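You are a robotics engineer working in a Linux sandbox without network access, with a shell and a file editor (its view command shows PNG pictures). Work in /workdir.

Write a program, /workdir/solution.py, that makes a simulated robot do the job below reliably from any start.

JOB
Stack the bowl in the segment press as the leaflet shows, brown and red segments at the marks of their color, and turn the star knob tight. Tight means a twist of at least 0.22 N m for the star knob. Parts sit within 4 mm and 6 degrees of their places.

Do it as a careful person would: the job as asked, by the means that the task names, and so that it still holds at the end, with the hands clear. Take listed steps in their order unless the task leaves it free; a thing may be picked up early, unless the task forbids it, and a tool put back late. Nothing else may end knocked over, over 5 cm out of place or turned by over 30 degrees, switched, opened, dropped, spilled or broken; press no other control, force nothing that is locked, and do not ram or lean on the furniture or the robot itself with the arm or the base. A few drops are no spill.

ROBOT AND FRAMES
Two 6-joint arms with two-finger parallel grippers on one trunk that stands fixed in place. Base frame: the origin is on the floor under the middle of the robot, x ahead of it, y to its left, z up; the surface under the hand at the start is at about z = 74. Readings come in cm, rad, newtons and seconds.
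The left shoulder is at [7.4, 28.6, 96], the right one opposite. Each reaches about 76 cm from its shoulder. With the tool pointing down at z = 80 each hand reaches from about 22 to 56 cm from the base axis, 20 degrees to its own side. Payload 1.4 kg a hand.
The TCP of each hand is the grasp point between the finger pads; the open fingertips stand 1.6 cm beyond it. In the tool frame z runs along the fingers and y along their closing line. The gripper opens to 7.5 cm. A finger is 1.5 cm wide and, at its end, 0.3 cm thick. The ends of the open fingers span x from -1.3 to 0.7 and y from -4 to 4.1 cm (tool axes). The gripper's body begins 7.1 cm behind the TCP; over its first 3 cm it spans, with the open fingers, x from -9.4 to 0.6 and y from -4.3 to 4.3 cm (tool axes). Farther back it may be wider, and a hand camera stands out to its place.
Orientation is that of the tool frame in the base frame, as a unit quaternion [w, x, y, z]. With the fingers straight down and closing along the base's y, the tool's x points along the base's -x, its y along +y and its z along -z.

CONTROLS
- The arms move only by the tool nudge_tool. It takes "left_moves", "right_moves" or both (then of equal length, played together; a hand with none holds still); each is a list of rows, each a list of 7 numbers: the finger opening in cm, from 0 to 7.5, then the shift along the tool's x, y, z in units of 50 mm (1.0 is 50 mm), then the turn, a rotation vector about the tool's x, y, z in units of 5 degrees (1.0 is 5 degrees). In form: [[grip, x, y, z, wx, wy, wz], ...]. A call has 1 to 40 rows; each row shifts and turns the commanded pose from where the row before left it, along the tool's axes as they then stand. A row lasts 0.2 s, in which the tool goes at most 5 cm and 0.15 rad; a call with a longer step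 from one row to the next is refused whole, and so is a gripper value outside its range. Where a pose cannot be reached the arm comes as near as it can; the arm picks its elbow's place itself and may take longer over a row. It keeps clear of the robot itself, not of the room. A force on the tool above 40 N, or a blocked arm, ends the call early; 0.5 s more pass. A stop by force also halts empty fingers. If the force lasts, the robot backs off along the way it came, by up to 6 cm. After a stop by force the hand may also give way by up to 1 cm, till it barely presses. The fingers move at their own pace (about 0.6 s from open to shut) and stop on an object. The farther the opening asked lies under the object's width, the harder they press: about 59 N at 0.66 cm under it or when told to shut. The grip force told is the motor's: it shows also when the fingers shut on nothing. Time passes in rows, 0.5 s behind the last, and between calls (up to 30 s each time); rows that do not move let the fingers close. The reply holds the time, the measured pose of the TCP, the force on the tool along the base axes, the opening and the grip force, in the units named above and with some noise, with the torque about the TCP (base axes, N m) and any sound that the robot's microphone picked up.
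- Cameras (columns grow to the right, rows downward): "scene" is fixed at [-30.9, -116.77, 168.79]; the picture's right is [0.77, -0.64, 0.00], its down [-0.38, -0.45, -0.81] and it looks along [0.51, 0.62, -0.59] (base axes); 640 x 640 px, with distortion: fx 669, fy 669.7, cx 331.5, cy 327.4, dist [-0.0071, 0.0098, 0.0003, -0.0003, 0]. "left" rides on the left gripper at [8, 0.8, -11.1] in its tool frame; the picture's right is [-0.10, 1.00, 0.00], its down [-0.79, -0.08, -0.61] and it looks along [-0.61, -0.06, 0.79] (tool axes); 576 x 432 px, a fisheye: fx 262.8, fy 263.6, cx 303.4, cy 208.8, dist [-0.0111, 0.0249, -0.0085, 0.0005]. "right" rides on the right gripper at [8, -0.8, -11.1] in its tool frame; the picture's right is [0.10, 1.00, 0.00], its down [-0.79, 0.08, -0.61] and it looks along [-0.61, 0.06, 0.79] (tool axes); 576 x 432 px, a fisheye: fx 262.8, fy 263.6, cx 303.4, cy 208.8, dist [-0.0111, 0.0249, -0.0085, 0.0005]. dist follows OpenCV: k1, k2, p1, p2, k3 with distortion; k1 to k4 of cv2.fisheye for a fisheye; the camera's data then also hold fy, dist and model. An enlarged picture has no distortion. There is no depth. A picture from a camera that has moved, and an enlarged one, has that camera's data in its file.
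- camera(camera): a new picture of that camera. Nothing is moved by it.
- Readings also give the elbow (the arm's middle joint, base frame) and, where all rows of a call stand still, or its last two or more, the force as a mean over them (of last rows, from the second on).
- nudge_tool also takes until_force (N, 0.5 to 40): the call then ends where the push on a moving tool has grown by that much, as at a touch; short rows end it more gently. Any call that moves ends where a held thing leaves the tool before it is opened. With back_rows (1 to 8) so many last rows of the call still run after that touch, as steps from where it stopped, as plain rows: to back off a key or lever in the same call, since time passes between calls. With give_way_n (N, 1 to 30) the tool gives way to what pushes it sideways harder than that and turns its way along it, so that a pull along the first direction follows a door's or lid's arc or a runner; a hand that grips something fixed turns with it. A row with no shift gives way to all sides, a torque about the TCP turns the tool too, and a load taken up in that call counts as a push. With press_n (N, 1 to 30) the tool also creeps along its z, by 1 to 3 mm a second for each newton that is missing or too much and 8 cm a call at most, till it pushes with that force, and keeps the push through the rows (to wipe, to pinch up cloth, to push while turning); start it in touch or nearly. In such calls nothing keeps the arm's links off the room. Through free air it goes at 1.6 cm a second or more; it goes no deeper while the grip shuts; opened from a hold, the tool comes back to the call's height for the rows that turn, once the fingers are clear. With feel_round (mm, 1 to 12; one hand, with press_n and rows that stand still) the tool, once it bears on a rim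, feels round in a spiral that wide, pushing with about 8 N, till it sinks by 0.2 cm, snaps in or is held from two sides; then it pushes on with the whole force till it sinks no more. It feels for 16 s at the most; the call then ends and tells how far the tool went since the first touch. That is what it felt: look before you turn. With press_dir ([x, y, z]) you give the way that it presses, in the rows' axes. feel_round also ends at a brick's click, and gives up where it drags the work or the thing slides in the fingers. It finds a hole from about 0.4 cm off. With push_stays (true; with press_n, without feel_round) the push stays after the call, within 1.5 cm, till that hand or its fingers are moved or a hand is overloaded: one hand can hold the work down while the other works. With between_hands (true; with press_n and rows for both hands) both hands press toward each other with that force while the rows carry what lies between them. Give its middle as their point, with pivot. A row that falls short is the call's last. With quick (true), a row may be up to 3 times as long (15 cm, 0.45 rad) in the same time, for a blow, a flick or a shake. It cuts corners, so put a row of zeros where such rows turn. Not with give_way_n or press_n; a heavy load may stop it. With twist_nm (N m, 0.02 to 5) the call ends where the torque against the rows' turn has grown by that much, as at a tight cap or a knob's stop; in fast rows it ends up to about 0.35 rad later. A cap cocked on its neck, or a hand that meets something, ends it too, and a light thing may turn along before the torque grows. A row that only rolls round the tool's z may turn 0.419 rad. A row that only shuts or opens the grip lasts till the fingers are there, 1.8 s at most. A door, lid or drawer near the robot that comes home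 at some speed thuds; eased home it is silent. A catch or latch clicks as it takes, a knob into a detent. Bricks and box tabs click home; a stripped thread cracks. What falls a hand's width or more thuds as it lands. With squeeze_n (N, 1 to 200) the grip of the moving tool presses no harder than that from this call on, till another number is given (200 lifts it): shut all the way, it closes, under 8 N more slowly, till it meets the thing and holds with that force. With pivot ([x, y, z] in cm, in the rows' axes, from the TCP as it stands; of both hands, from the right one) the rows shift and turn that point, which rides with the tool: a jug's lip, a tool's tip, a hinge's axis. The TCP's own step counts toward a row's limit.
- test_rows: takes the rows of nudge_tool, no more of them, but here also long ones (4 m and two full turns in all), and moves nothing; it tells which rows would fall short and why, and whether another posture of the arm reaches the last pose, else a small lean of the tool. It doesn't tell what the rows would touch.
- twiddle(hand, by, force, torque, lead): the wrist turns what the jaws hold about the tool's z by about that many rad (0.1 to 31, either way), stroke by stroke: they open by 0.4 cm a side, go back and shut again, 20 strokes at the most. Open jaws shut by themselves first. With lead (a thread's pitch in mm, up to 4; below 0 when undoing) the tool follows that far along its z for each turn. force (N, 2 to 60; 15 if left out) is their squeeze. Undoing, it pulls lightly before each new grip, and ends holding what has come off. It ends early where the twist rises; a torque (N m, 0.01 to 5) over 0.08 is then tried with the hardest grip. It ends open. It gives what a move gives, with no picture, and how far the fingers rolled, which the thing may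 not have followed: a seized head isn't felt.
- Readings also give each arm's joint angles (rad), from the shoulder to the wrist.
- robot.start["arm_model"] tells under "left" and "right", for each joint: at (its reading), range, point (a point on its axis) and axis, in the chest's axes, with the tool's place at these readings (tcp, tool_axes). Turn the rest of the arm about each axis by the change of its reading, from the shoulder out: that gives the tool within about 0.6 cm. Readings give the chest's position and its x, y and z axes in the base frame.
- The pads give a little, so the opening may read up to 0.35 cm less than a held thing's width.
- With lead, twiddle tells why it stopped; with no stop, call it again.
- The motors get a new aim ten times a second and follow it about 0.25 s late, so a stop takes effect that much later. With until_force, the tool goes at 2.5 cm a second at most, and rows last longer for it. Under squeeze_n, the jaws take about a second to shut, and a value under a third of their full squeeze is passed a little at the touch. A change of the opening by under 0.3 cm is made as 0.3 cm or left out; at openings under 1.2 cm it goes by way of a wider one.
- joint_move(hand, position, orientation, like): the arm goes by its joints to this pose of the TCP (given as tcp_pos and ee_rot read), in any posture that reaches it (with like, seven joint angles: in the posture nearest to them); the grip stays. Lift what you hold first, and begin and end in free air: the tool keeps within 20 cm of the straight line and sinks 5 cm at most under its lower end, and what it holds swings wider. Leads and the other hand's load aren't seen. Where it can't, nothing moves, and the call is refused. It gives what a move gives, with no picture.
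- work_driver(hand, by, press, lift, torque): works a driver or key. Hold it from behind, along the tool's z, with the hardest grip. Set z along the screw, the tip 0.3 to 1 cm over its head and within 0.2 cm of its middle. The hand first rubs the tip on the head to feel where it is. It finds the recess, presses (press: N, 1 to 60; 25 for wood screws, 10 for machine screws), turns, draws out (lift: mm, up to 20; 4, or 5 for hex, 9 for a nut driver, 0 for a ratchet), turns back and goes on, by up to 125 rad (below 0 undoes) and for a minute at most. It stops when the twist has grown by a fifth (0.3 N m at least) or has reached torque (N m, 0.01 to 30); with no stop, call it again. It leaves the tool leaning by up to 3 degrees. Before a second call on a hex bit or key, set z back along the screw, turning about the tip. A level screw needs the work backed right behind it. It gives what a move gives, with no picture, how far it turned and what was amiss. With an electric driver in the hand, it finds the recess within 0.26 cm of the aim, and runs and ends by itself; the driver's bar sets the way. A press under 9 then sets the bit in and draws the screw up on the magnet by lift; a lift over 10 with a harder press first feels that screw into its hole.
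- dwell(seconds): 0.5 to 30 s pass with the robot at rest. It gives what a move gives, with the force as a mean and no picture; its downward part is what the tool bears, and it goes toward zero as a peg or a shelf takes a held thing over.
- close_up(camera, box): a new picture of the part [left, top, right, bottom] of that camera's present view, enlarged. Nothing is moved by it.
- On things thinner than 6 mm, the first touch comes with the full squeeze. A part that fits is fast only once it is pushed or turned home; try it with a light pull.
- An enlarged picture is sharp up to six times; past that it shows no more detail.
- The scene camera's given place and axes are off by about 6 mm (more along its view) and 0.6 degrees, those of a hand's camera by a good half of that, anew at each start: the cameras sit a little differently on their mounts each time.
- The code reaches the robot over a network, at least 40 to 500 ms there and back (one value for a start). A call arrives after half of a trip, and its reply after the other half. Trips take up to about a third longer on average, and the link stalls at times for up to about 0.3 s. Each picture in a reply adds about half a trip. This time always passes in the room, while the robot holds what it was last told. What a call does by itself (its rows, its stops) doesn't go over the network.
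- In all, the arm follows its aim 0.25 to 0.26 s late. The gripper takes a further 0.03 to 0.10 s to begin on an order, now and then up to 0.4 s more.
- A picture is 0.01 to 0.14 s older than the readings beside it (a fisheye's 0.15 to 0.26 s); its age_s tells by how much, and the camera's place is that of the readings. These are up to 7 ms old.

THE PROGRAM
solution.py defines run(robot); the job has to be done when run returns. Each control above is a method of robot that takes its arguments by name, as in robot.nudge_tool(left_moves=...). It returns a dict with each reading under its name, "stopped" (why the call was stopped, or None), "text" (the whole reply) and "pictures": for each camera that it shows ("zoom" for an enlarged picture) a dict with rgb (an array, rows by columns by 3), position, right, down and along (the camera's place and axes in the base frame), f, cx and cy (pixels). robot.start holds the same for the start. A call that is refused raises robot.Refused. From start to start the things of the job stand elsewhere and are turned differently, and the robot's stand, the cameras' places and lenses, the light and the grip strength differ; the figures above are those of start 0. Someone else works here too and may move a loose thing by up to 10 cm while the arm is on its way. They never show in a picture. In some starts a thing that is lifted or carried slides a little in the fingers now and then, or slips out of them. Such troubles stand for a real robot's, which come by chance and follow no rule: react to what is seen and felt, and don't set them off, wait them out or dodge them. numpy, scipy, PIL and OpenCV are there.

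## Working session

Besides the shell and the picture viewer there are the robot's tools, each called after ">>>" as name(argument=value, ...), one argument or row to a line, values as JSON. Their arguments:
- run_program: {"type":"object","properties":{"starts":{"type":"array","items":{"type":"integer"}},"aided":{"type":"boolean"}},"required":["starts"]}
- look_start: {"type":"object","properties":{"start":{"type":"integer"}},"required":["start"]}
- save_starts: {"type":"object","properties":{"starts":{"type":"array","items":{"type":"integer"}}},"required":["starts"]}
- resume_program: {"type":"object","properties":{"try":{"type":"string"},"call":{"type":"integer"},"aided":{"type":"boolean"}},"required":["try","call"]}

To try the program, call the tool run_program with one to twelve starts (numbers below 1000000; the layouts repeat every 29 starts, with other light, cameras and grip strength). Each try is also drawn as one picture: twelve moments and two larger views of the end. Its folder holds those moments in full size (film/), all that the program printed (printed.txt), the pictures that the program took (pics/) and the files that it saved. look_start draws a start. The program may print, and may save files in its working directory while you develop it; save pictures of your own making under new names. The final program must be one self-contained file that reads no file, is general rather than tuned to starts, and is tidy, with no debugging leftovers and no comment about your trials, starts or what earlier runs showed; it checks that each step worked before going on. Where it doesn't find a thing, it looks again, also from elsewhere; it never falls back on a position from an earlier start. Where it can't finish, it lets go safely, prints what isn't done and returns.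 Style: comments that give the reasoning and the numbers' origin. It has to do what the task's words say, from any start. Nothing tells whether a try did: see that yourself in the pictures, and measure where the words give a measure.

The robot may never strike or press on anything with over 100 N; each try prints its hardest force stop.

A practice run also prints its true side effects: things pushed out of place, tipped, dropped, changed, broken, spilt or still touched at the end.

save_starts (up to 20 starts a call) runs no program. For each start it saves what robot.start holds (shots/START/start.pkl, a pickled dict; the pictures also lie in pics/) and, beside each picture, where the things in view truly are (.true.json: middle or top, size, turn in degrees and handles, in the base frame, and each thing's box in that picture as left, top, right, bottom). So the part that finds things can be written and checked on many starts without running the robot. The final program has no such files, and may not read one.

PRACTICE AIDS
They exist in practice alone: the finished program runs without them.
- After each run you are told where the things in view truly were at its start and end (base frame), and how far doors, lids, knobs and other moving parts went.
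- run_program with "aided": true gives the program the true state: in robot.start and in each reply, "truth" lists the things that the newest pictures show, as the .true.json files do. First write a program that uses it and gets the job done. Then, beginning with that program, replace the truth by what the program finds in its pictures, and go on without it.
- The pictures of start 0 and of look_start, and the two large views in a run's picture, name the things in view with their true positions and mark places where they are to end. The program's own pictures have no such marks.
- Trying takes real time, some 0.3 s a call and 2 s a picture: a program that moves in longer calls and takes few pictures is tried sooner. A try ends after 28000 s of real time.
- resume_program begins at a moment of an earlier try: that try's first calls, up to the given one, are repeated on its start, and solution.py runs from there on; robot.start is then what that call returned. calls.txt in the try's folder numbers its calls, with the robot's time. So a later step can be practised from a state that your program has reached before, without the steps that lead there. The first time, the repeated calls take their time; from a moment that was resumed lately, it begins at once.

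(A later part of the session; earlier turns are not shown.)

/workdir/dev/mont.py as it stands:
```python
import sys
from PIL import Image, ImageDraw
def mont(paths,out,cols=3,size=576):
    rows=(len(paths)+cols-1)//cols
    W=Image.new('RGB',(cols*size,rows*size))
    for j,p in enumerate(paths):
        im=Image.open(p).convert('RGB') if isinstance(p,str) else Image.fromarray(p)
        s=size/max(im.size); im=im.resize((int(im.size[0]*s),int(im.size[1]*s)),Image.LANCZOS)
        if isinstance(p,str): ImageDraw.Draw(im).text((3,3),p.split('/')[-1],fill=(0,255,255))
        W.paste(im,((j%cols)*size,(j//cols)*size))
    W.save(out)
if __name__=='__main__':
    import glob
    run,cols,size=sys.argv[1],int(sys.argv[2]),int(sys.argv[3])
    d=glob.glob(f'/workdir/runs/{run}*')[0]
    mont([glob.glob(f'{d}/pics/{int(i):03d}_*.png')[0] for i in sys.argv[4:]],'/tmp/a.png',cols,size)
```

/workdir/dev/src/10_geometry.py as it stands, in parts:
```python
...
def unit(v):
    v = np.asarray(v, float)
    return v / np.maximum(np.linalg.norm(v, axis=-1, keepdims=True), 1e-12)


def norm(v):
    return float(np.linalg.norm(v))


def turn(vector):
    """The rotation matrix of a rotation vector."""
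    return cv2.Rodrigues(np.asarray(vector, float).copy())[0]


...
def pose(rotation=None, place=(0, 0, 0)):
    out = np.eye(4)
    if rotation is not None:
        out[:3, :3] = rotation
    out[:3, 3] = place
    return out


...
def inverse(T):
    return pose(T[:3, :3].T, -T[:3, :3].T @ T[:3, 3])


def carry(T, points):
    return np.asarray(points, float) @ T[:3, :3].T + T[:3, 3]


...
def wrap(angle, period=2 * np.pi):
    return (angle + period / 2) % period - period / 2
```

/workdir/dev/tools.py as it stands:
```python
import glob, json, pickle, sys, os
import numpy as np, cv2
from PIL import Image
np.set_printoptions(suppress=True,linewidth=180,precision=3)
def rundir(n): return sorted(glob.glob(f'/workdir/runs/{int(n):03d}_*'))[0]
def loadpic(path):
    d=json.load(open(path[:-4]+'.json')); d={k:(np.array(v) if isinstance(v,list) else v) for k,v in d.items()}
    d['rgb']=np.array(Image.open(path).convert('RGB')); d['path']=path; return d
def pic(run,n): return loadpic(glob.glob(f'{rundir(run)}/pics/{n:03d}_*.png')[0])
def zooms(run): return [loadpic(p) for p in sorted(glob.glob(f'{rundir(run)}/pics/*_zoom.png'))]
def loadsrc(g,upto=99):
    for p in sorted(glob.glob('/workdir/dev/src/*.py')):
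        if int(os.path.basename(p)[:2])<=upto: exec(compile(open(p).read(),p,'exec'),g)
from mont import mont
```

```bash
cd /workdir
cat > dev/src/40_chain.py <<'EOF'
# ---------------------------------------------------------------------------------------------
# Kinematics of one arm, from robot.start["arm_model"].
# ---------------------------------------------------------------------------------------------
JOINTS = [0, 1, 3, 4, 5, 6]  # the third of the seven readings belongs to no joint


def turns(axis, angles):
    """Rotation matrices about one axis, for many angles."""
    K = np.cross(np.eye(3), axis)
    angles = np.asarray(angles)[..., None, None]
    return np.eye(3) + np.sin(angles) * K + (1 - np.cos(angles)) * (K @ K)


def angle_about(axis, a, b):
    return np.arctan2(np.cross(a, b) @ axis, (a * b).sum(-1) - (a @ axis) * (b @ axis))


def apply(matrices, vectors):
    return np.einsum("...ij,...j->...i", matrices, vectors)


class Chain:
    """Base turn, three parallel pitch joints, wrist yaw and roll."""

    def __init__(self, start, side):
        model = start["arm_model"][side]
        chest = pose(Rotation.from_matrix(np.array(start["chest axes"]).T).as_matrix(), start["chest position"])
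        self.at = np.array(model["at"])[JOINTS]
        self.low, self.high = np.array(model["range"])[JOINTS].T
        self.points = carry(chest, np.array(model["point"])[JOINTS])
        self.axes = unit(np.array(model["axis"])[JOINTS]) @ chest[:3, :3].T
        self.tool = chest @ pose(Rotation.from_matrix(np.array(model["tool_axes"]).T).as_matrix(), model["tcp"])
        self.wrist = self.points[5] + self.axes[5] * ((self.points[4] - self.points[5]) @ self.axes[5])

    def links(self, q):
        """The motion of each link from where the model has it."""
        T, out = np.eye(4), []
        for point, axis, angle in zip(self.points, self.axes, q - self.at):
            R = turn(axis * angle)
            T = T @ pose(R, point - R @ point)
            out.append(T)
        return out

    def forward(self, q):
        return self.links(q)[-1] @ self.tool

    def joint_points(self, q):
        return np.array([carry(T, p) for T, p in zip(self.links(q), self.points)])

    def jacobian(self, q):
        links = self.links(q)
        axes = np.array([T[:3, :3] @ a for T, a in zip(links, self.axes)])
        levers = (links[-1] @ self.tool)[:3, 3] - [carry(T, p) for T, p in zip(links, self.points)]
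        return np.vstack([np.cross(axes, levers).T, axes.T])

    def backward(self, tools):
        """The joint angles (elbow up) for one or many tool poses; not a number beyond the arm's length."""
        (a1, n, _, _, a5, a6), (p1, p2, p3, p4, _, _) = self.axes, self.points
        motion = np.asarray(tools) @ inverse(self.tool)
        wrist = apply(motion[..., :3, :3], self.wrist) + motion[..., :3, 3]
        t1 = angle_about(a1, self.wrist - p1, wrist - p1)
        undo = turns(a1, -t1)
        rest = undo @ motion[..., :3, :3]
        roll_axis = rest @ a6
        way = np.sign(n @ np.cross(a5, a6))
        t5 = np.arcsin(np.clip(way * roll_axis @ n, -1, 1)) - np.arcsin(way * a6 @ n)
        pitch = angle_about(n, turns(a5, t5) @ a6, roll_axis)
        t6 = angle_about(a6, a5, turns(a5, -t5) @ turns(n, -pitch) @ rest @ a5)
        reach = p1 + apply(undo, wrist - p1) - turns(n, pitch) @ (self.wrist - p4) - p2
        upper, fore = p3 - p2, p4 - p3
        bend = angle_about(n, upper, fore)
        cosine = ((reach ** 2).sum(-1) - upper @ upper - fore @ fore) / (2 * norm(upper) * norm(fore))
        t3 = np.sign(bend) * np.arccos(np.where(np.abs(cosine) < 1, cosine, np.nan)) - bend
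        t2 = angle_about(n, upper + turns(n, t3) @ fore, reach)
        q = self.at + np.stack([t1, t2, t3, pitch - t2 - t3, t5, t6], -1)
        middle = (self.low + self.high) / 2
        return middle + wrap(q - middle)

    def leeway(self, q):
        """How far the joints are from the nearest end of a range."""
        return np.nan_to_num(np.minimum(q - self.low, self.high - q).min(-1), nan=-9.0)

    def nearest(self, tool, q, leeway):
        """Joint angles within the ranges that bring the TCP to its place, with the least lean of the tool."""
        weight = np.array([1, 1, 1, 2, 2, 2.0])
        for _ in range(25):
            miss, J = weight * gap(self.forward(q), tool), weight[:, None] * self.jacobian(q)
            pull = J.T @ miss
            J[:, ((q <= self.low + leeway) & (pull < 0)) | ((q >= self.high - leeway) & (pull > 0))] = 0
            step = np.linalg.solve(J.T @ J + 0.5 * np.eye(6), J.T @ miss)
            q = np.clip(q + step * min(1, 0.3 / max(np.abs(step).max(), 1e-9)), self.low + leeway, self.high - leeway)
            if np.abs(step).max() < 1e-3:
                break
        return q


EOF
cat > /tmp/r.py <<'EOF'
import sys; sys.path.insert(0,'/workdir/dev')
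from tools import *
loadsrc(globals())
import time
st=pickle.load(open('/workdir/shots/0/start.pkl','rb'))
for side in('left','right'):
    C=Chain(st,side)
    qs=np.random.uniform([-1.5,-.5,.6,-.8,.5,-2],[1.5,1,2.4,1.5,2.6,2],(500,6))
    Ts=np.array([C.forward(q) for q in qs]); t=time.time(); qb=C.backward(Ts); print(time.time()-t,np.percentile(np.abs(qb-qs).max(1),[50,90,97]))
    print(C.backward(C.tool)-C.at)
    for q in ([0,0,1.57,1.4,1.57,0],[0,-.6,2.2,1.0,1.57,0],[0,-1.0,2.5,1.0,1.57,0],[0,-1.4,2.8,0.6,1.57,0],[0,-1.4,2.6,1.0,1.57,0],[0,-.4,2.0,1.0,1.57,0]):
        T=C.forward(np.array(q)); print(q,T[:3,3],T[:3,2],C.joint_points(np.array(q))[2:4].round(1).tolist())
# rectify scene at several heights for shelf/table/board/leaflet
ims=[]
for i,z in ((7,92),(9,92),(2,92),(9,75.5)):
    p=loadpic(f'/workdir/shots/{i}/pics/000_scene.png'); R=np.array([p['right'],p['down'],p['along']]).T
    U,V=np.meshgrid(np.arange(800)/4-100,np.arange(600)/4-110)
    Q=(np.stack([-V,-U,np.full_like(U,z)],-1)-p['position'])@R
    m=cv2.remap(p['rgb'],(p['cx']+p['f']*Q[...,0]/Q[...,2]).astype(np.float32),(p['cy']+p['f']*Q[...,1]/Q[...,2]).astype(np.float32),cv2.INTER_CUBIC)
    for k in range(0,800,40): cv2.line(m,(k,0),(k,600),(0,255,255) if k==400 else (0,120,120))
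    for k in range(0,600,40): cv2.line(m,(0,k),(800,k),(0,255,255) if k==440 else (0,120,120))
    ims.append(m)
Image.fromarray(np.vstack([np.hstack(ims[:2]),np.hstack(ims[2:])])).save('/tmp/a.png')
EOF
python3 /tmp/r.py
```

```text
0.0014801025390625 [0.    0.    0.001]
[ 0.  0. -0.  0.  0.  0.]
[0, 0, 1.57, 1.4, 1.57, 0] [ 32.253  29.999 104.002] [ 0.171 -0.001 -0.985] [[8.0, 30.0, 122.4], [32.5, 30.0, 128.4]]
[0, -0.6, 2.2, 1.0, 1.57, 0] [ 26.367  29.996 100.214] [ 0.516 -0.001 -0.857] [[-6.9, 30.0, 117.8], [17.8, 30.0, 123.1]]
[0, -1.0, 2.5, 1.0, 1.57, 0] [20.65  29.994 96.097] [ 0.598 -0.001 -0.801] [[-14.2, 30.0, 110.3], [9.8, 30.0, 118.0]]
[0, -1.4, 2.8, 0.6, 1.57, 0] [25.128 29.996 96.559] [ 0.909 -0.    -0.416] [[-18.0, 30.0, 100.5], [5.1, 30.0, 110.6]]
[0, -1.4, 2.6, 1.0, 1.57, 0] [19.482 29.994 97.256] [ 0.808 -0.    -0.589] [[-18.0, 30.0, 100.5], [2.6, 30.0, 115.0]]
[0, -0.4, 2.0, 1.0, 1.57, 0] [ 30.993  29.998 102.743] [ 0.516 -0.001 -0.857] [[-2.3, 30.0, 120.3], [22.4, 30.0, 125.6]]
0.0011758804321289062 [0.    0.    0.002]
[-0.  0. -0.  0.  0.  0.]
[0, 0, 1.57, 1.4, 1.57, 0] [ 32.286 -29.978 103.997] [ 0.171  0.001 -0.985] [[8.0, -30.0, 122.4], [32.5, -30.0, 128.4]]
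[0, -0.6, 2.2, 1.0, 1.57, 0] [ 26.4   -29.981 100.216] [ 0.516  0.001 -0.857] [[-6.9, -30.0, 117.8], [17.8, -30.0, 123.1]]
[0, -1.0, 2.5, 1.0, 1.57, 0] [ 20.681 -29.983  96.101] [ 0.599  0.001 -0.801] [[-14.2, -30.0, 110.3], [9.8, -30.0, 118.0]]
[0, -1.4, 2.8, 0.6, 1.57, 0] [ 25.155 -29.981  96.568] [ 0.909  0.001 -0.416] [[-18.0, -30.0, 100.5], [5.1, -30.0, 110.6]]
[0, -1.4, 2.6, 1.0, 1.57, 0] [ 19.511 -29.984  97.263] [ 0.809  0.001 -0.588] [[-18.0, -30.0, 100.5], [2.7, -30.0, 115.0]]
[0, -0.4, 2.0, 1.0, 1.57, 0] [ 31.026 -29.979 102.744] [ 0.516  0.001 -0.857] [[-2.3, -30.0, 120.3], [22.4, -30.0, 125.6]]
```

View /tmp/a.png

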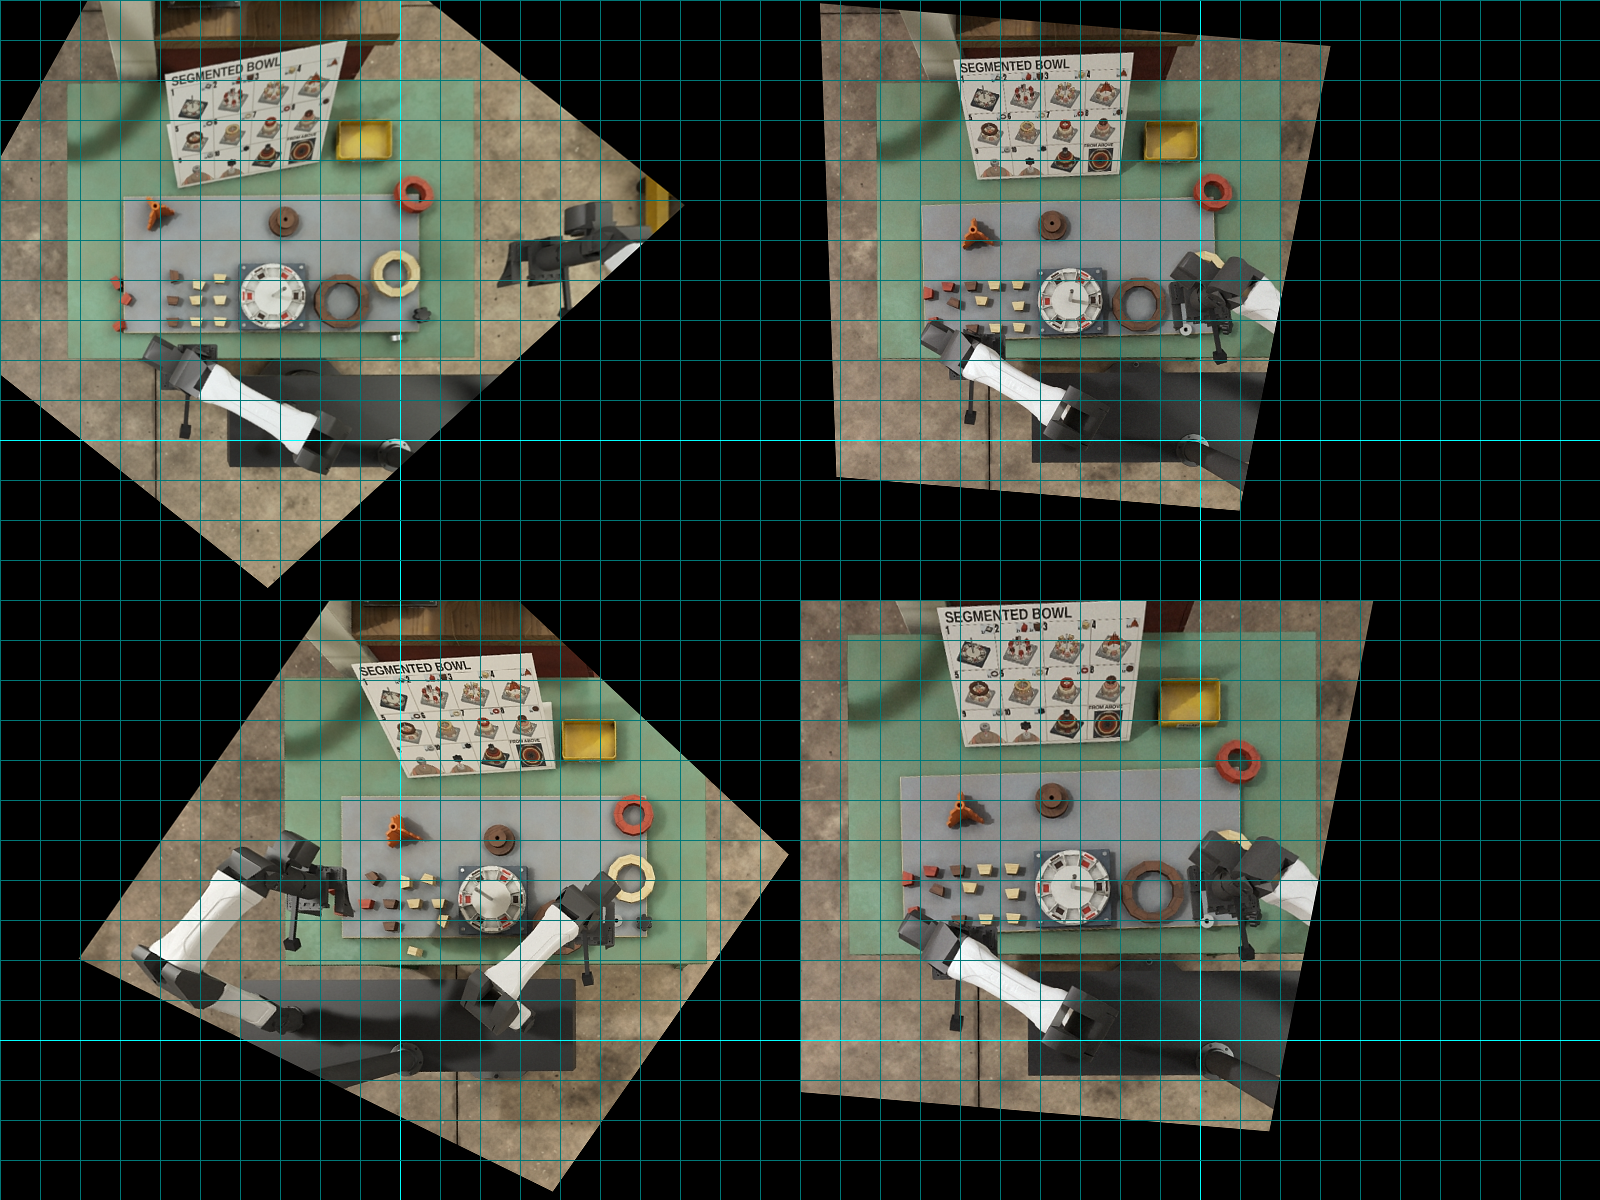

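```bash
cd /workdir; ls; ls dev dev/src; ls runs
```

```text
dev
pics
runs
shots
solution.py
start0
dev:
ba.py
base0.py
cam0.py
kin0.py
mont.py
pressfit.py
src
tools.py

dev/src:
10_geometry.py
20_shapes.py
30_view.py
40_chain.py
003_start0
004_start3
005_start0
006_start0
007_start0
008_start0
```

```bash
cd /workdir; cat dev/src/10_geometry.py dev/src/20_shapes.py
```

```text
import cv2
import numpy as np
from scipy.spatial import ConvexHull
from scipy.spatial.transform import Rotation

# ---------------------------------------------------------------------------------------------
# Rigid motions. Lengths are in cm, angles in rad, poses are 4 x 4 matrices.
# ---------------------------------------------------------------------------------------------
X, Y, Z = np.eye(3)
DEG = np.pi / 180


def unit(v):
    v = np.asarray(v, float)
    return v / np.maximum(np.linalg.norm(v, axis=-1, keepdims=True), 1e-12)


def norm(v):
    return float(np.linalg.norm(v))


def turn(vector):
    """The rotation matrix of a rotation vector."""
    return cv2.Rodrigues(np.asarray(vector, float).copy())[0]


def turn_vector(matrix):
    return Rotation.from_matrix(matrix).as_rotvec()


def turn_onto(a, b):
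    """The least rotation that takes direction a to direction b."""
    axis = np.cross(a, b)
    return turn(unit(axis) * np.arctan2(norm(axis), np.dot(a, b)))


def pose(rotation=None, place=(0, 0, 0)):
    out = np.eye(4)
    if rotation is not None:
        out[:3, :3] = rotation
    out[:3, 3] = place
    return out


def shift(place):
    return pose(None, place)


def spin(vector):
    return pose(turn(vector))


def inverse(T):
    return pose(T[:3, :3].T, -T[:3, :3].T @ T[:3, 3])


def carry(T, points):
    return np.asarray(points, float) @ T[:3, :3].T + T[:3, 3]


def nudged(T, step):
    """T shifted by step[:3] and turned about its own origin by step[3:], both in the outer axes."""
    return pose(turn(step[3:]) @ T[:3, :3], T[:3, 3] + step[:3])


def gap(T, goal):
    """The step for which nudged(T, step) is the goal."""
    return np.r_[goal[:3, 3] - T[:3, 3], turn_vector(goal[:3, :3] @ T[:3, :3].T)]


def polar(radius, angle, z=0.0):
    return np.array([radius * np.cos(angle), radius * np.sin(angle), z])


def wrap(angle, period=2 * np.pi):
    return (angle + period / 2) % period - period / 2


# ---------------------------------------------------------------------------------------------
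# Shapes: edges to be matched with pictures, and convex solids that hide or hinder.
# ---------------------------------------------------------------------------------------------
class Solids:
    """A union of convex solids, each given by its corner points."""

    def __init__(self, corners):
        self.corners = [np.asarray(c, float) for c in corners]
        planes = [np.unique(ConvexHull(c).equations.round(4), axis=0) for c in self.corners]
        most = max(len(p) for p in planes)
        self.planes = np.array([np.vstack([p, np.repeat(p[:1], most - len(p), 0)]) for p in planes])

    def distance(self, points):
        """A lower bound of each point's distance from the solids; negative inside."""
        return (self.planes[:, :, :3] @ points.T + self.planes[:, :, 3:]).max(1).min(0)

    def hides(self, points, eye, grown=-0.03):
        """Which points are hidden from the eye. Shrunk a little, a solid spares its own edges."""
        at_point = self.planes[:, :, :3] @ points.T + self.planes[:, :, 3:] - grown
        at_eye = (self.planes[:, :, :3] @ eye + self.planes[:, :, 3] - grown)[:, :, None]
        slope = at_eye - at_point
        cut = -at_point / np.where(np.abs(slope) < 1e-9, 1e-9, slope)
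        enter = np.where(slope <= -1e-9, cut, 0).max(1)
        leave = np.where(slope > -1e-9, cut, 1).min(1)
        return (enter < leave).any(0)


class Shape:
    """Edges are (start, end, one face's normal, the other's, round); a round one shows only as an outline."""

    def __init__(self, edges, solids, spacing=0.2):
        rows = []
        for a, b, n1, n2, is_round in edges:
            count = max(1, round(norm(b - a) / spacing))
            for t in (np.arange(count) + 0.5) / count:
                rows.append(np.r_[a + t * (b - a), unit(b - a), unit(n1), unit(n2), is_round])
        rows = np.array(rows)
        self.points, self.along, self.n1, self.n2 = (rows[:, i:i + 3] for i in (0, 3, 6, 9))
        self.round = rows[:, 12] > 0
        self.solids = Solids(solids)
        self.corners = np.vstack(self.solids.corners)
        self.radius = float(np.linalg.norm(self.corners, axis=1).max())

    def visible(self, eye):
        """The numbers of the edge points that the eye sees, and which of them lie on the outline."""
        sight = unit(eye - self.points)
        front1, front2 = (sight * self.n1).sum(1) > 0, (sight * self.n2).sum(1) > 0
        outline = front1 != front2
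        index = np.flatnonzero(np.where(self.round, outline, front1 | front2))
        index = index[~self.solids.hides(self.points[index], eye)]
        return index, outline[index]


def prism_corners(polygon, low, high):
    return np.array([[x, y, z] for z in (low, high) for x, y in polygon])


def prism_edges(polygon, low, high):
    """The edges of a counter-clockwise polygon drawn out along z."""
    p = np.c_[polygon, np.zeros(len(polygon))]
    sides = unit(np.cross(np.roll(p, -1, 0) - p, Z))
    edges = []
    for i, a in enumerate(p):
        b = p[(i + 1) % len(p)]
        edges += [(a + low * Z, b + low * Z, sides[i], -Z, False), (a + high * Z, b + high * Z, sides[i], Z, False),
                  (a + low * Z, a + high * Z, sides[i], sides[i - 1], sides[i] @ sides[i - 1] > np.cos(25 * DEG))]
    return edges


def regular(radius, sides=24, phase=0.0):
    return [polar(radius, phase + 2 * np.pi * i / sides)[:2] for i in range(sides)]


def rectangle(x0, x1, y0, y1):
    return [(x0, y0), (x1, y0), (x1, y1), (x0, y1)]


def painted(polygon, z, facing=Z):
    """The border of a mark or a hole on a level face."""
    p = np.c_[polygon, np.full(len(polygon), z)]
    return [(a, b, facing, facing, False) for a, b in zip(p, np.roll(p, -1, 0))]


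def placed(T, edges):
    R = T[:3, :3]
    return [(carry(T, a), carry(T, b), R @ n1, R @ n2, r) for a, b, n1, n2, r in edges]
```

```bash
cd /workdir; cat dev/src/30_view.py dev/src/40_chain.py
```

```text
# ---------------------------------------------------------------------------------------------
# Pictures, and fitting a shape's edges to them.
# ---------------------------------------------------------------------------------------------
def camera_pose(picture):
    axes = np.array([picture["right"], picture["down"], picture["along"]]).T
    return pose(Rotation.from_matrix(axes).as_matrix(), picture["position"])


class View:
    """An enlarged picture, which is free of distortion, and the pose of its camera."""

    def __init__(self, picture):
        self.rgb, self.f = picture["rgb"], float(picture["f"])
        self.centre = np.array([picture["cx"], picture["cy"]], float)
        self.size = self.rgb.shape[0]
        self.pose = camera_pose(picture)
        self.blind = np.zeros(self.rgb.shape[:2], np.uint8)
        # Slopes are taken relative to the brightness around, so that a contrast is the same in light and
        # in shade (the 14 keeps the grain in black down), then split into brightness and two colour parts.
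        smooth = cv2.GaussianBlur(self.rgb.astype(np.float32), (0, 0), 1.2)
        around = cv2.blur(cv2.blur(smooth, (13, 13)), (13, 13)) + 14
        mix = np.array([[1 / 3, 1 / 3, 1 / 3], [1.3, -1.3, 0], [0, 1.3, -1.3]], np.float32)
        self.slopes = [cv2.transform(cv2.Sobel(smooth, -1, *order, scale=1 / 8) / around, mix)
                       for order in ((1, 0), (0, 1))]

    @property
    def eye(self):
        return self.pose[:3, 3]

    def project(self, points):
        local = (np.asarray(points, float) - self.eye) @ self.pose[:3, :3]
        return self.centre + self.f * local[..., :2] / np.maximum(local[..., 2:], 0.5)

    def rays(self, pixels):
        flat = (np.asarray(pixels, float) - self.centre) / self.f
        return unit(np.concatenate([flat, np.ones_like(flat[..., :1])], -1)) @ self.pose[:3, :3].T

    def on_level(self, pixels, z):
        rays = self.rays(pixels)
        return self.eye + rays * ((z - self.eye[2]) / rays[..., 2:])

    def scale(self, point):
        """Pixels per cm at a point."""
        return self.f / max((point - self.eye) @ self.pose[:3, 2], 0.5)

    def shows(self, pixels, border=3):
        inside = ((pixels > border) & (pixels < self.size - 1 - border)).all(-1)
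        index = np.clip(pixels, 0, self.size - 1).astype(int)
        return inside & (self.blind[index[..., 1], index[..., 0]] == 0)

    def silhouette(self, solids, T):
        mask = np.zeros((self.size, self.size), np.uint8)
        for corners in solids.corners:
            pixels = np.clip(self.project(carry(T, corners)), -4000, 4000)
            cv2.fillConvexPoly(mask, cv2.convexHull(np.round(pixels * 4).astype(np.int32)), 1, shift=2)
        return mask

    def contrast(self, pixels, normals):
        """How strong an edge with that normal is at those pixels; crossing edges count against it."""
        where = pixels.astype(np.float32)
        dx, dy = (cv2.remap(s, where, None, cv2.INTER_LINEAR) for s in self.slopes)
        nx, ny = normals[..., :1].astype(np.float32), normals[..., 1:].astype(np.float32)
        across, along = dx * nx + dy * ny, dy * nx - dx * ny
        return np.sqrt(np.maximum((across ** 2).sum(-1) - 2 * (along ** 2).sum(-1), 0))


class Outline:
    """The edge points of a posed shape that a view shows, with their normals in the picture."""

    def __init__(self, view, shape, T, hiders=(), most=700):
        index, outer = shape.visible(carry(inverse(T), view.eye))
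        keep = view.shows(view.project(carry(T, shape.points[index])))
        for solids, where in hiders:
            back = inverse(where)
            keep &= ~solids.hides(carry(back @ T, shape.points[index]), carry(back, view.eye), 0.03)
        stride = int(keep.sum()) // most + 1
        self.index, self.outer = index[keep][::stride], outer[keep][::stride]
        self.points = carry(T, shape.points[self.index])
        self.pixels = view.project(self.points)
        along = unit(view.project(self.points + 0.01 * shape.along[self.index] @ T[:3, :3].T) - self.pixels)
        self.normals = along[:, ::-1] * [1, -1]
        self.view, self.origin = view, T[:3, 3]

    def __len__(self):
        return len(self.index)

    def jacobian(self):
        """How far each point moves along its normal for a step of the shape (see nudged)."""
        view = self.view
        local = (self.points - view.eye) @ view.pose[:3, :3]
        outward = -(self.normals * local[:, :2]).sum(1) / local[:, 2]
        push = (view.f / local[:, 2:] * np.c_[self.normals, outward]) @ view.pose[:3, :3].T
        return np.c_[push, np.cross(self.points - self.origin, push)]

    def edges(self, reach):
        """The picture's edges on each normal: their offsets in pixels, and weights from 0 to 1."""
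        offsets = np.arange(-reach - 1, reach + 2)
        pixels = self.pixels[:, None] + offsets[None, :, None] * self.normals[:, None]
        along = 2.0 * (self.normals[:, ::-1] * [1, -1])[:, None]
        strength = sum(self.view.contrast(pixels + k * along, self.normals[:, None]) for k in (-1, 0, 1)) / 3
        before, here, after = strength[:, :-2], strength[:, 1:-1], strength[:, 2:]
        peak = (here > before) & (here >= after) & self.view.shows(pixels[:, 1:-1])
        fine = 0.5 * (before - after) / np.minimum(before - 2 * here + after, -1e-6)
        # After the blur, a step of 10 % in tone rises by 0.025 a pixel; grain stays under half of that.
        return offsets[1:-1] + np.clip(fine, -0.5, 0.5), peak * here ** 2 / (here ** 2 + 0.02 ** 2) * (here > 0.006)


class Fit:
    """A pose found in a picture. match is the share of the visible edge points that lie on an edge."""

    def __init__(self, T, match=0.0, count=0, information=None):
        self.pose, self.match, self.count, self.information = T, match, count, information


def fit_edges(view, shape, guess, spread, reach=8, hiders=(), prior=None):
    """Pull a shape's edges onto the picture's, first softly from reach pixels away, then sharply.

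    spread (six values, as a step) tells how far the pose may be from prior, which is guess unless given.
    """
    T, prior = guess, guess if prior is None else prior
    stiffness = np.diag(1 / np.square(spread)) if np.ndim(spread) == 1 else np.linalg.inv(spread)
    widths = np.geomspace(max(reach / 2, 1.2), 0.9, 3 if reach < 8 else 4)
    for width in widths:
        outline = Outline(view, shape, T, hiders)
        if len(outline) < 12:
            return Fit(guess)
        offsets, weights = outline.edges(int(2.5 * width) + 2)
        J, step, pull = outline.jacobian(), np.zeros(6), gap(T, prior)
        # Neighbouring points share their errors, so all of them count as 40 independent ones at the most.
        share = min(1.0, 40 / len(outline)) / width ** 2
        for _ in range(8):
            near = weights * np.exp(-0.5 * ((offsets - (J @ step)[:, None]) / width) ** 2)
            total = near.sum(1)
            target = (near * offsets).sum(1) / np.maximum(total, 1e-9)
            trust = share * total / (total + 0.25)
            information = J.T @ (trust[:, None] * J)
            step = np.linalg.solve(information + stiffness, J.T @ (trust * target) + stiffness @ pull)
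        T = nudged(T, step)
    hits = (weights * (np.abs(offsets - (J @ step)[:, None]) < 1.6)).max(1)
    return Fit(T, float(hits.mean()), len(outline), information)


def slide_onto_edges(view, shape, guess, reach, hiders=(), tries=3):
    """Poses within reach cm across the line of sight at which the shape's edges fit best."""
    outline = Outline(view, shape, guess, hiders, most=220)
    if len(outline) < 12:
        return [guess]
    pixel_reach = reach * view.scale(guess[:3, 3])
    grid = np.linspace(-pixel_reach, pixel_reach, int(np.clip(pixel_reach, 9, 61)))
    shifts = np.stack(np.meshgrid(grid, grid), -1).reshape(-1, 2)
    # One map for each of eight edge directions, widened so that the grid cannot step over an edge.
    width = int(grid[1] - grid[0]) // 2 * 2 + 3
    sector = np.round(np.arctan2(outline.normals[:, 1], outline.normals[:, 0]) / (np.pi / 8)).astype(int) % 8
    score = np.zeros(len(shifts))
    for k in np.unique(sector):
        nx, ny = float(np.cos(k * np.pi / 8)), float(np.sin(k * np.pi / 8))
        dx, dy = view.slopes
        power = np.maximum(np.square(dx * nx + dy * ny).sum(-1) - 2 * np.square(dy * nx - dx * ny).sum(-1), 0)
        strength = np.where(view.blind > 0, 0.3, power / (power + 0.03 ** 2)).astype(np.float32)
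        strength = cv2.blur(cv2.dilate(strength, np.ones((width, width))), (width, width))
        where = (outline.pixels[sector == k][:, None] + shifts).astype(np.float32)
        score += cv2.remap(strength, where, None, cv2.INTER_NEAREST, borderValue=0.1).sum(0)
    found, centre = [], view.project(guess[:3, 3])
    for _ in range(tries):
        best = shifts[score.argmax()]
        score[np.linalg.norm(shifts - best, axis=1) < max(8, pixel_reach / 6)] = -1
        swing = turn_onto(view.rays(centre), view.rays(centre + best))
        found.append(pose(guess[:3, :3], view.eye + swing @ (guess[:3, 3] - view.eye)))
    return found


# ---------------------------------------------------------------------------------------------
# Kinematics of one arm, from robot.start["arm_model"].
# ---------------------------------------------------------------------------------------------
JOINTS = [0, 1, 3, 4, 5, 6]  # the third of the seven readings belongs to no joint


def turns(axis, angles):
    """Rotation matrices about one axis, for many angles."""
    K = np.cross(np.eye(3), axis)
    angles = np.asarray(angles)[..., None, None]
    return np.eye(3) + np.sin(angles) * K + (1 - np.cos(angles)) * (K @ K)


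def angle_about(axis, a, b):
    return np.arctan2(np.cross(a, b) @ axis, (a * b).sum(-1) - (a @ axis) * (b @ axis))


def apply(matrices, vectors):
    return np.einsum("...ij,...j->...i", matrices, vectors)


class Chain:
    """Base turn, three parallel pitch joints, wrist yaw and roll."""

    def __init__(self, start, side):
        model = start["arm_model"][side]
        chest = pose(Rotation.from_matrix(np.array(start["chest axes"]).T).as_matrix(), start["chest position"])
        self.at = np.array(model["at"])[JOINTS]
        self.low, self.high = np.array(model["range"])[JOINTS].T
        self.points = carry(chest, np.array(model["point"])[JOINTS])
        self.axes = unit(np.array(model["axis"])[JOINTS]) @ chest[:3, :3].T
        self.tool = chest @ pose(Rotation.from_matrix(np.array(model["tool_axes"]).T).as_matrix(), model["tcp"])
        self.wrist = self.points[5] + self.axes[5] * ((self.points[4] - self.points[5]) @ self.axes[5])

    def links(self, q):
        """The motion of each link from where the model has it."""
        T, out = np.eye(4), []
        for point, axis, angle in zip(self.points, self.axes, q - self.at):
            R = turn(axis * angle)
            T = T @ pose(R, point - R @ point)
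            out.append(T)
        return out

    def forward(self, q):
        return self.links(q)[-1] @ self.tool

    def joint_points(self, q):
        return np.array([carry(T, p) for T, p in zip(self.links(q), self.points)])

    def jacobian(self, q):
        links = self.links(q)
        axes = np.array([T[:3, :3] @ a for T, a in zip(links, self.axes)])
        levers = (links[-1] @ self.tool)[:3, 3] - [carry(T, p) for T, p in zip(links, self.points)]
        return np.vstack([np.cross(axes, levers).T, axes.T])

    def backward(self, tools):
        """The joint angles (elbow up) for one or many tool poses; not a number beyond the arm's length."""
        (a1, n, _, _, a5, a6), (p1, p2, p3, p4, _, _) = self.axes, self.points
        motion = np.asarray(tools) @ inverse(self.tool)
        wrist = apply(motion[..., :3, :3], self.wrist) + motion[..., :3, 3]
        t1 = angle_about(a1, self.wrist - p1, wrist - p1)
        undo = turns(a1, -t1)
        rest = undo @ motion[..., :3, :3]
        roll_axis = rest @ a6
        way = np.sign(n @ np.cross(a5, a6))
        t5 = np.arcsin(np.clip(way * roll_axis @ n, -1, 1)) - np.arcsin(way * a6 @ n)
        pitch = angle_about(n, turns(a5, t5) @ a6, roll_axis)
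        t6 = angle_about(a6, a5, turns(a5, -t5) @ turns(n, -pitch) @ rest @ a5)
        reach = p1 + apply(undo, wrist - p1) - turns(n, pitch) @ (self.wrist - p4) - p2
        upper, fore = p3 - p2, p4 - p3
        bend = angle_about(n, upper, fore)
        cosine = ((reach ** 2).sum(-1) - upper @ upper - fore @ fore) / (2 * norm(upper) * norm(fore))
        t3 = np.sign(bend) * np.arccos(np.where(np.abs(cosine) < 1, cosine, np.nan)) - bend
        t2 = angle_about(n, upper + turns(n, t3) @ fore, reach)
        q = self.at + np.stack([t1, t2, t3, pitch - t2 - t3, t5, t6], -1)
        middle = (self.low + self.high) / 2
        return middle + wrap(q - middle)

    def leeway(self, q):
        """How far the joints are from the nearest end of a range."""
        return np.nan_to_num(np.minimum(q - self.low, self.high - q).min(-1), nan=-9.0)

    def nearest(self, tool, q, leeway):
        """Joint angles within the ranges that bring the TCP to its place, with the least lean of the tool."""
        weight = np.array([1, 1, 1, 2, 2, 2.0])
        for _ in range(25):
            miss, J = weight * gap(self.forward(q), tool), weight[:, None] * self.jacobian(q)
            pull = J.T @ miss
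            J[:, ((q <= self.low + leeway) & (pull < 0)) | ((q >= self.high - leeway) & (pull > 0))] = 0
            step = np.linalg.solve(J.T @ J + 0.5 * np.eye(6), J.T @ miss)
            q = np.clip(q + step * min(1, 0.3 / max(np.abs(step).max(), 1e-9)), self.low + leeway, self.high - leeway)
            if np.abs(step).max() < 1e-3:
                break
        return q
```

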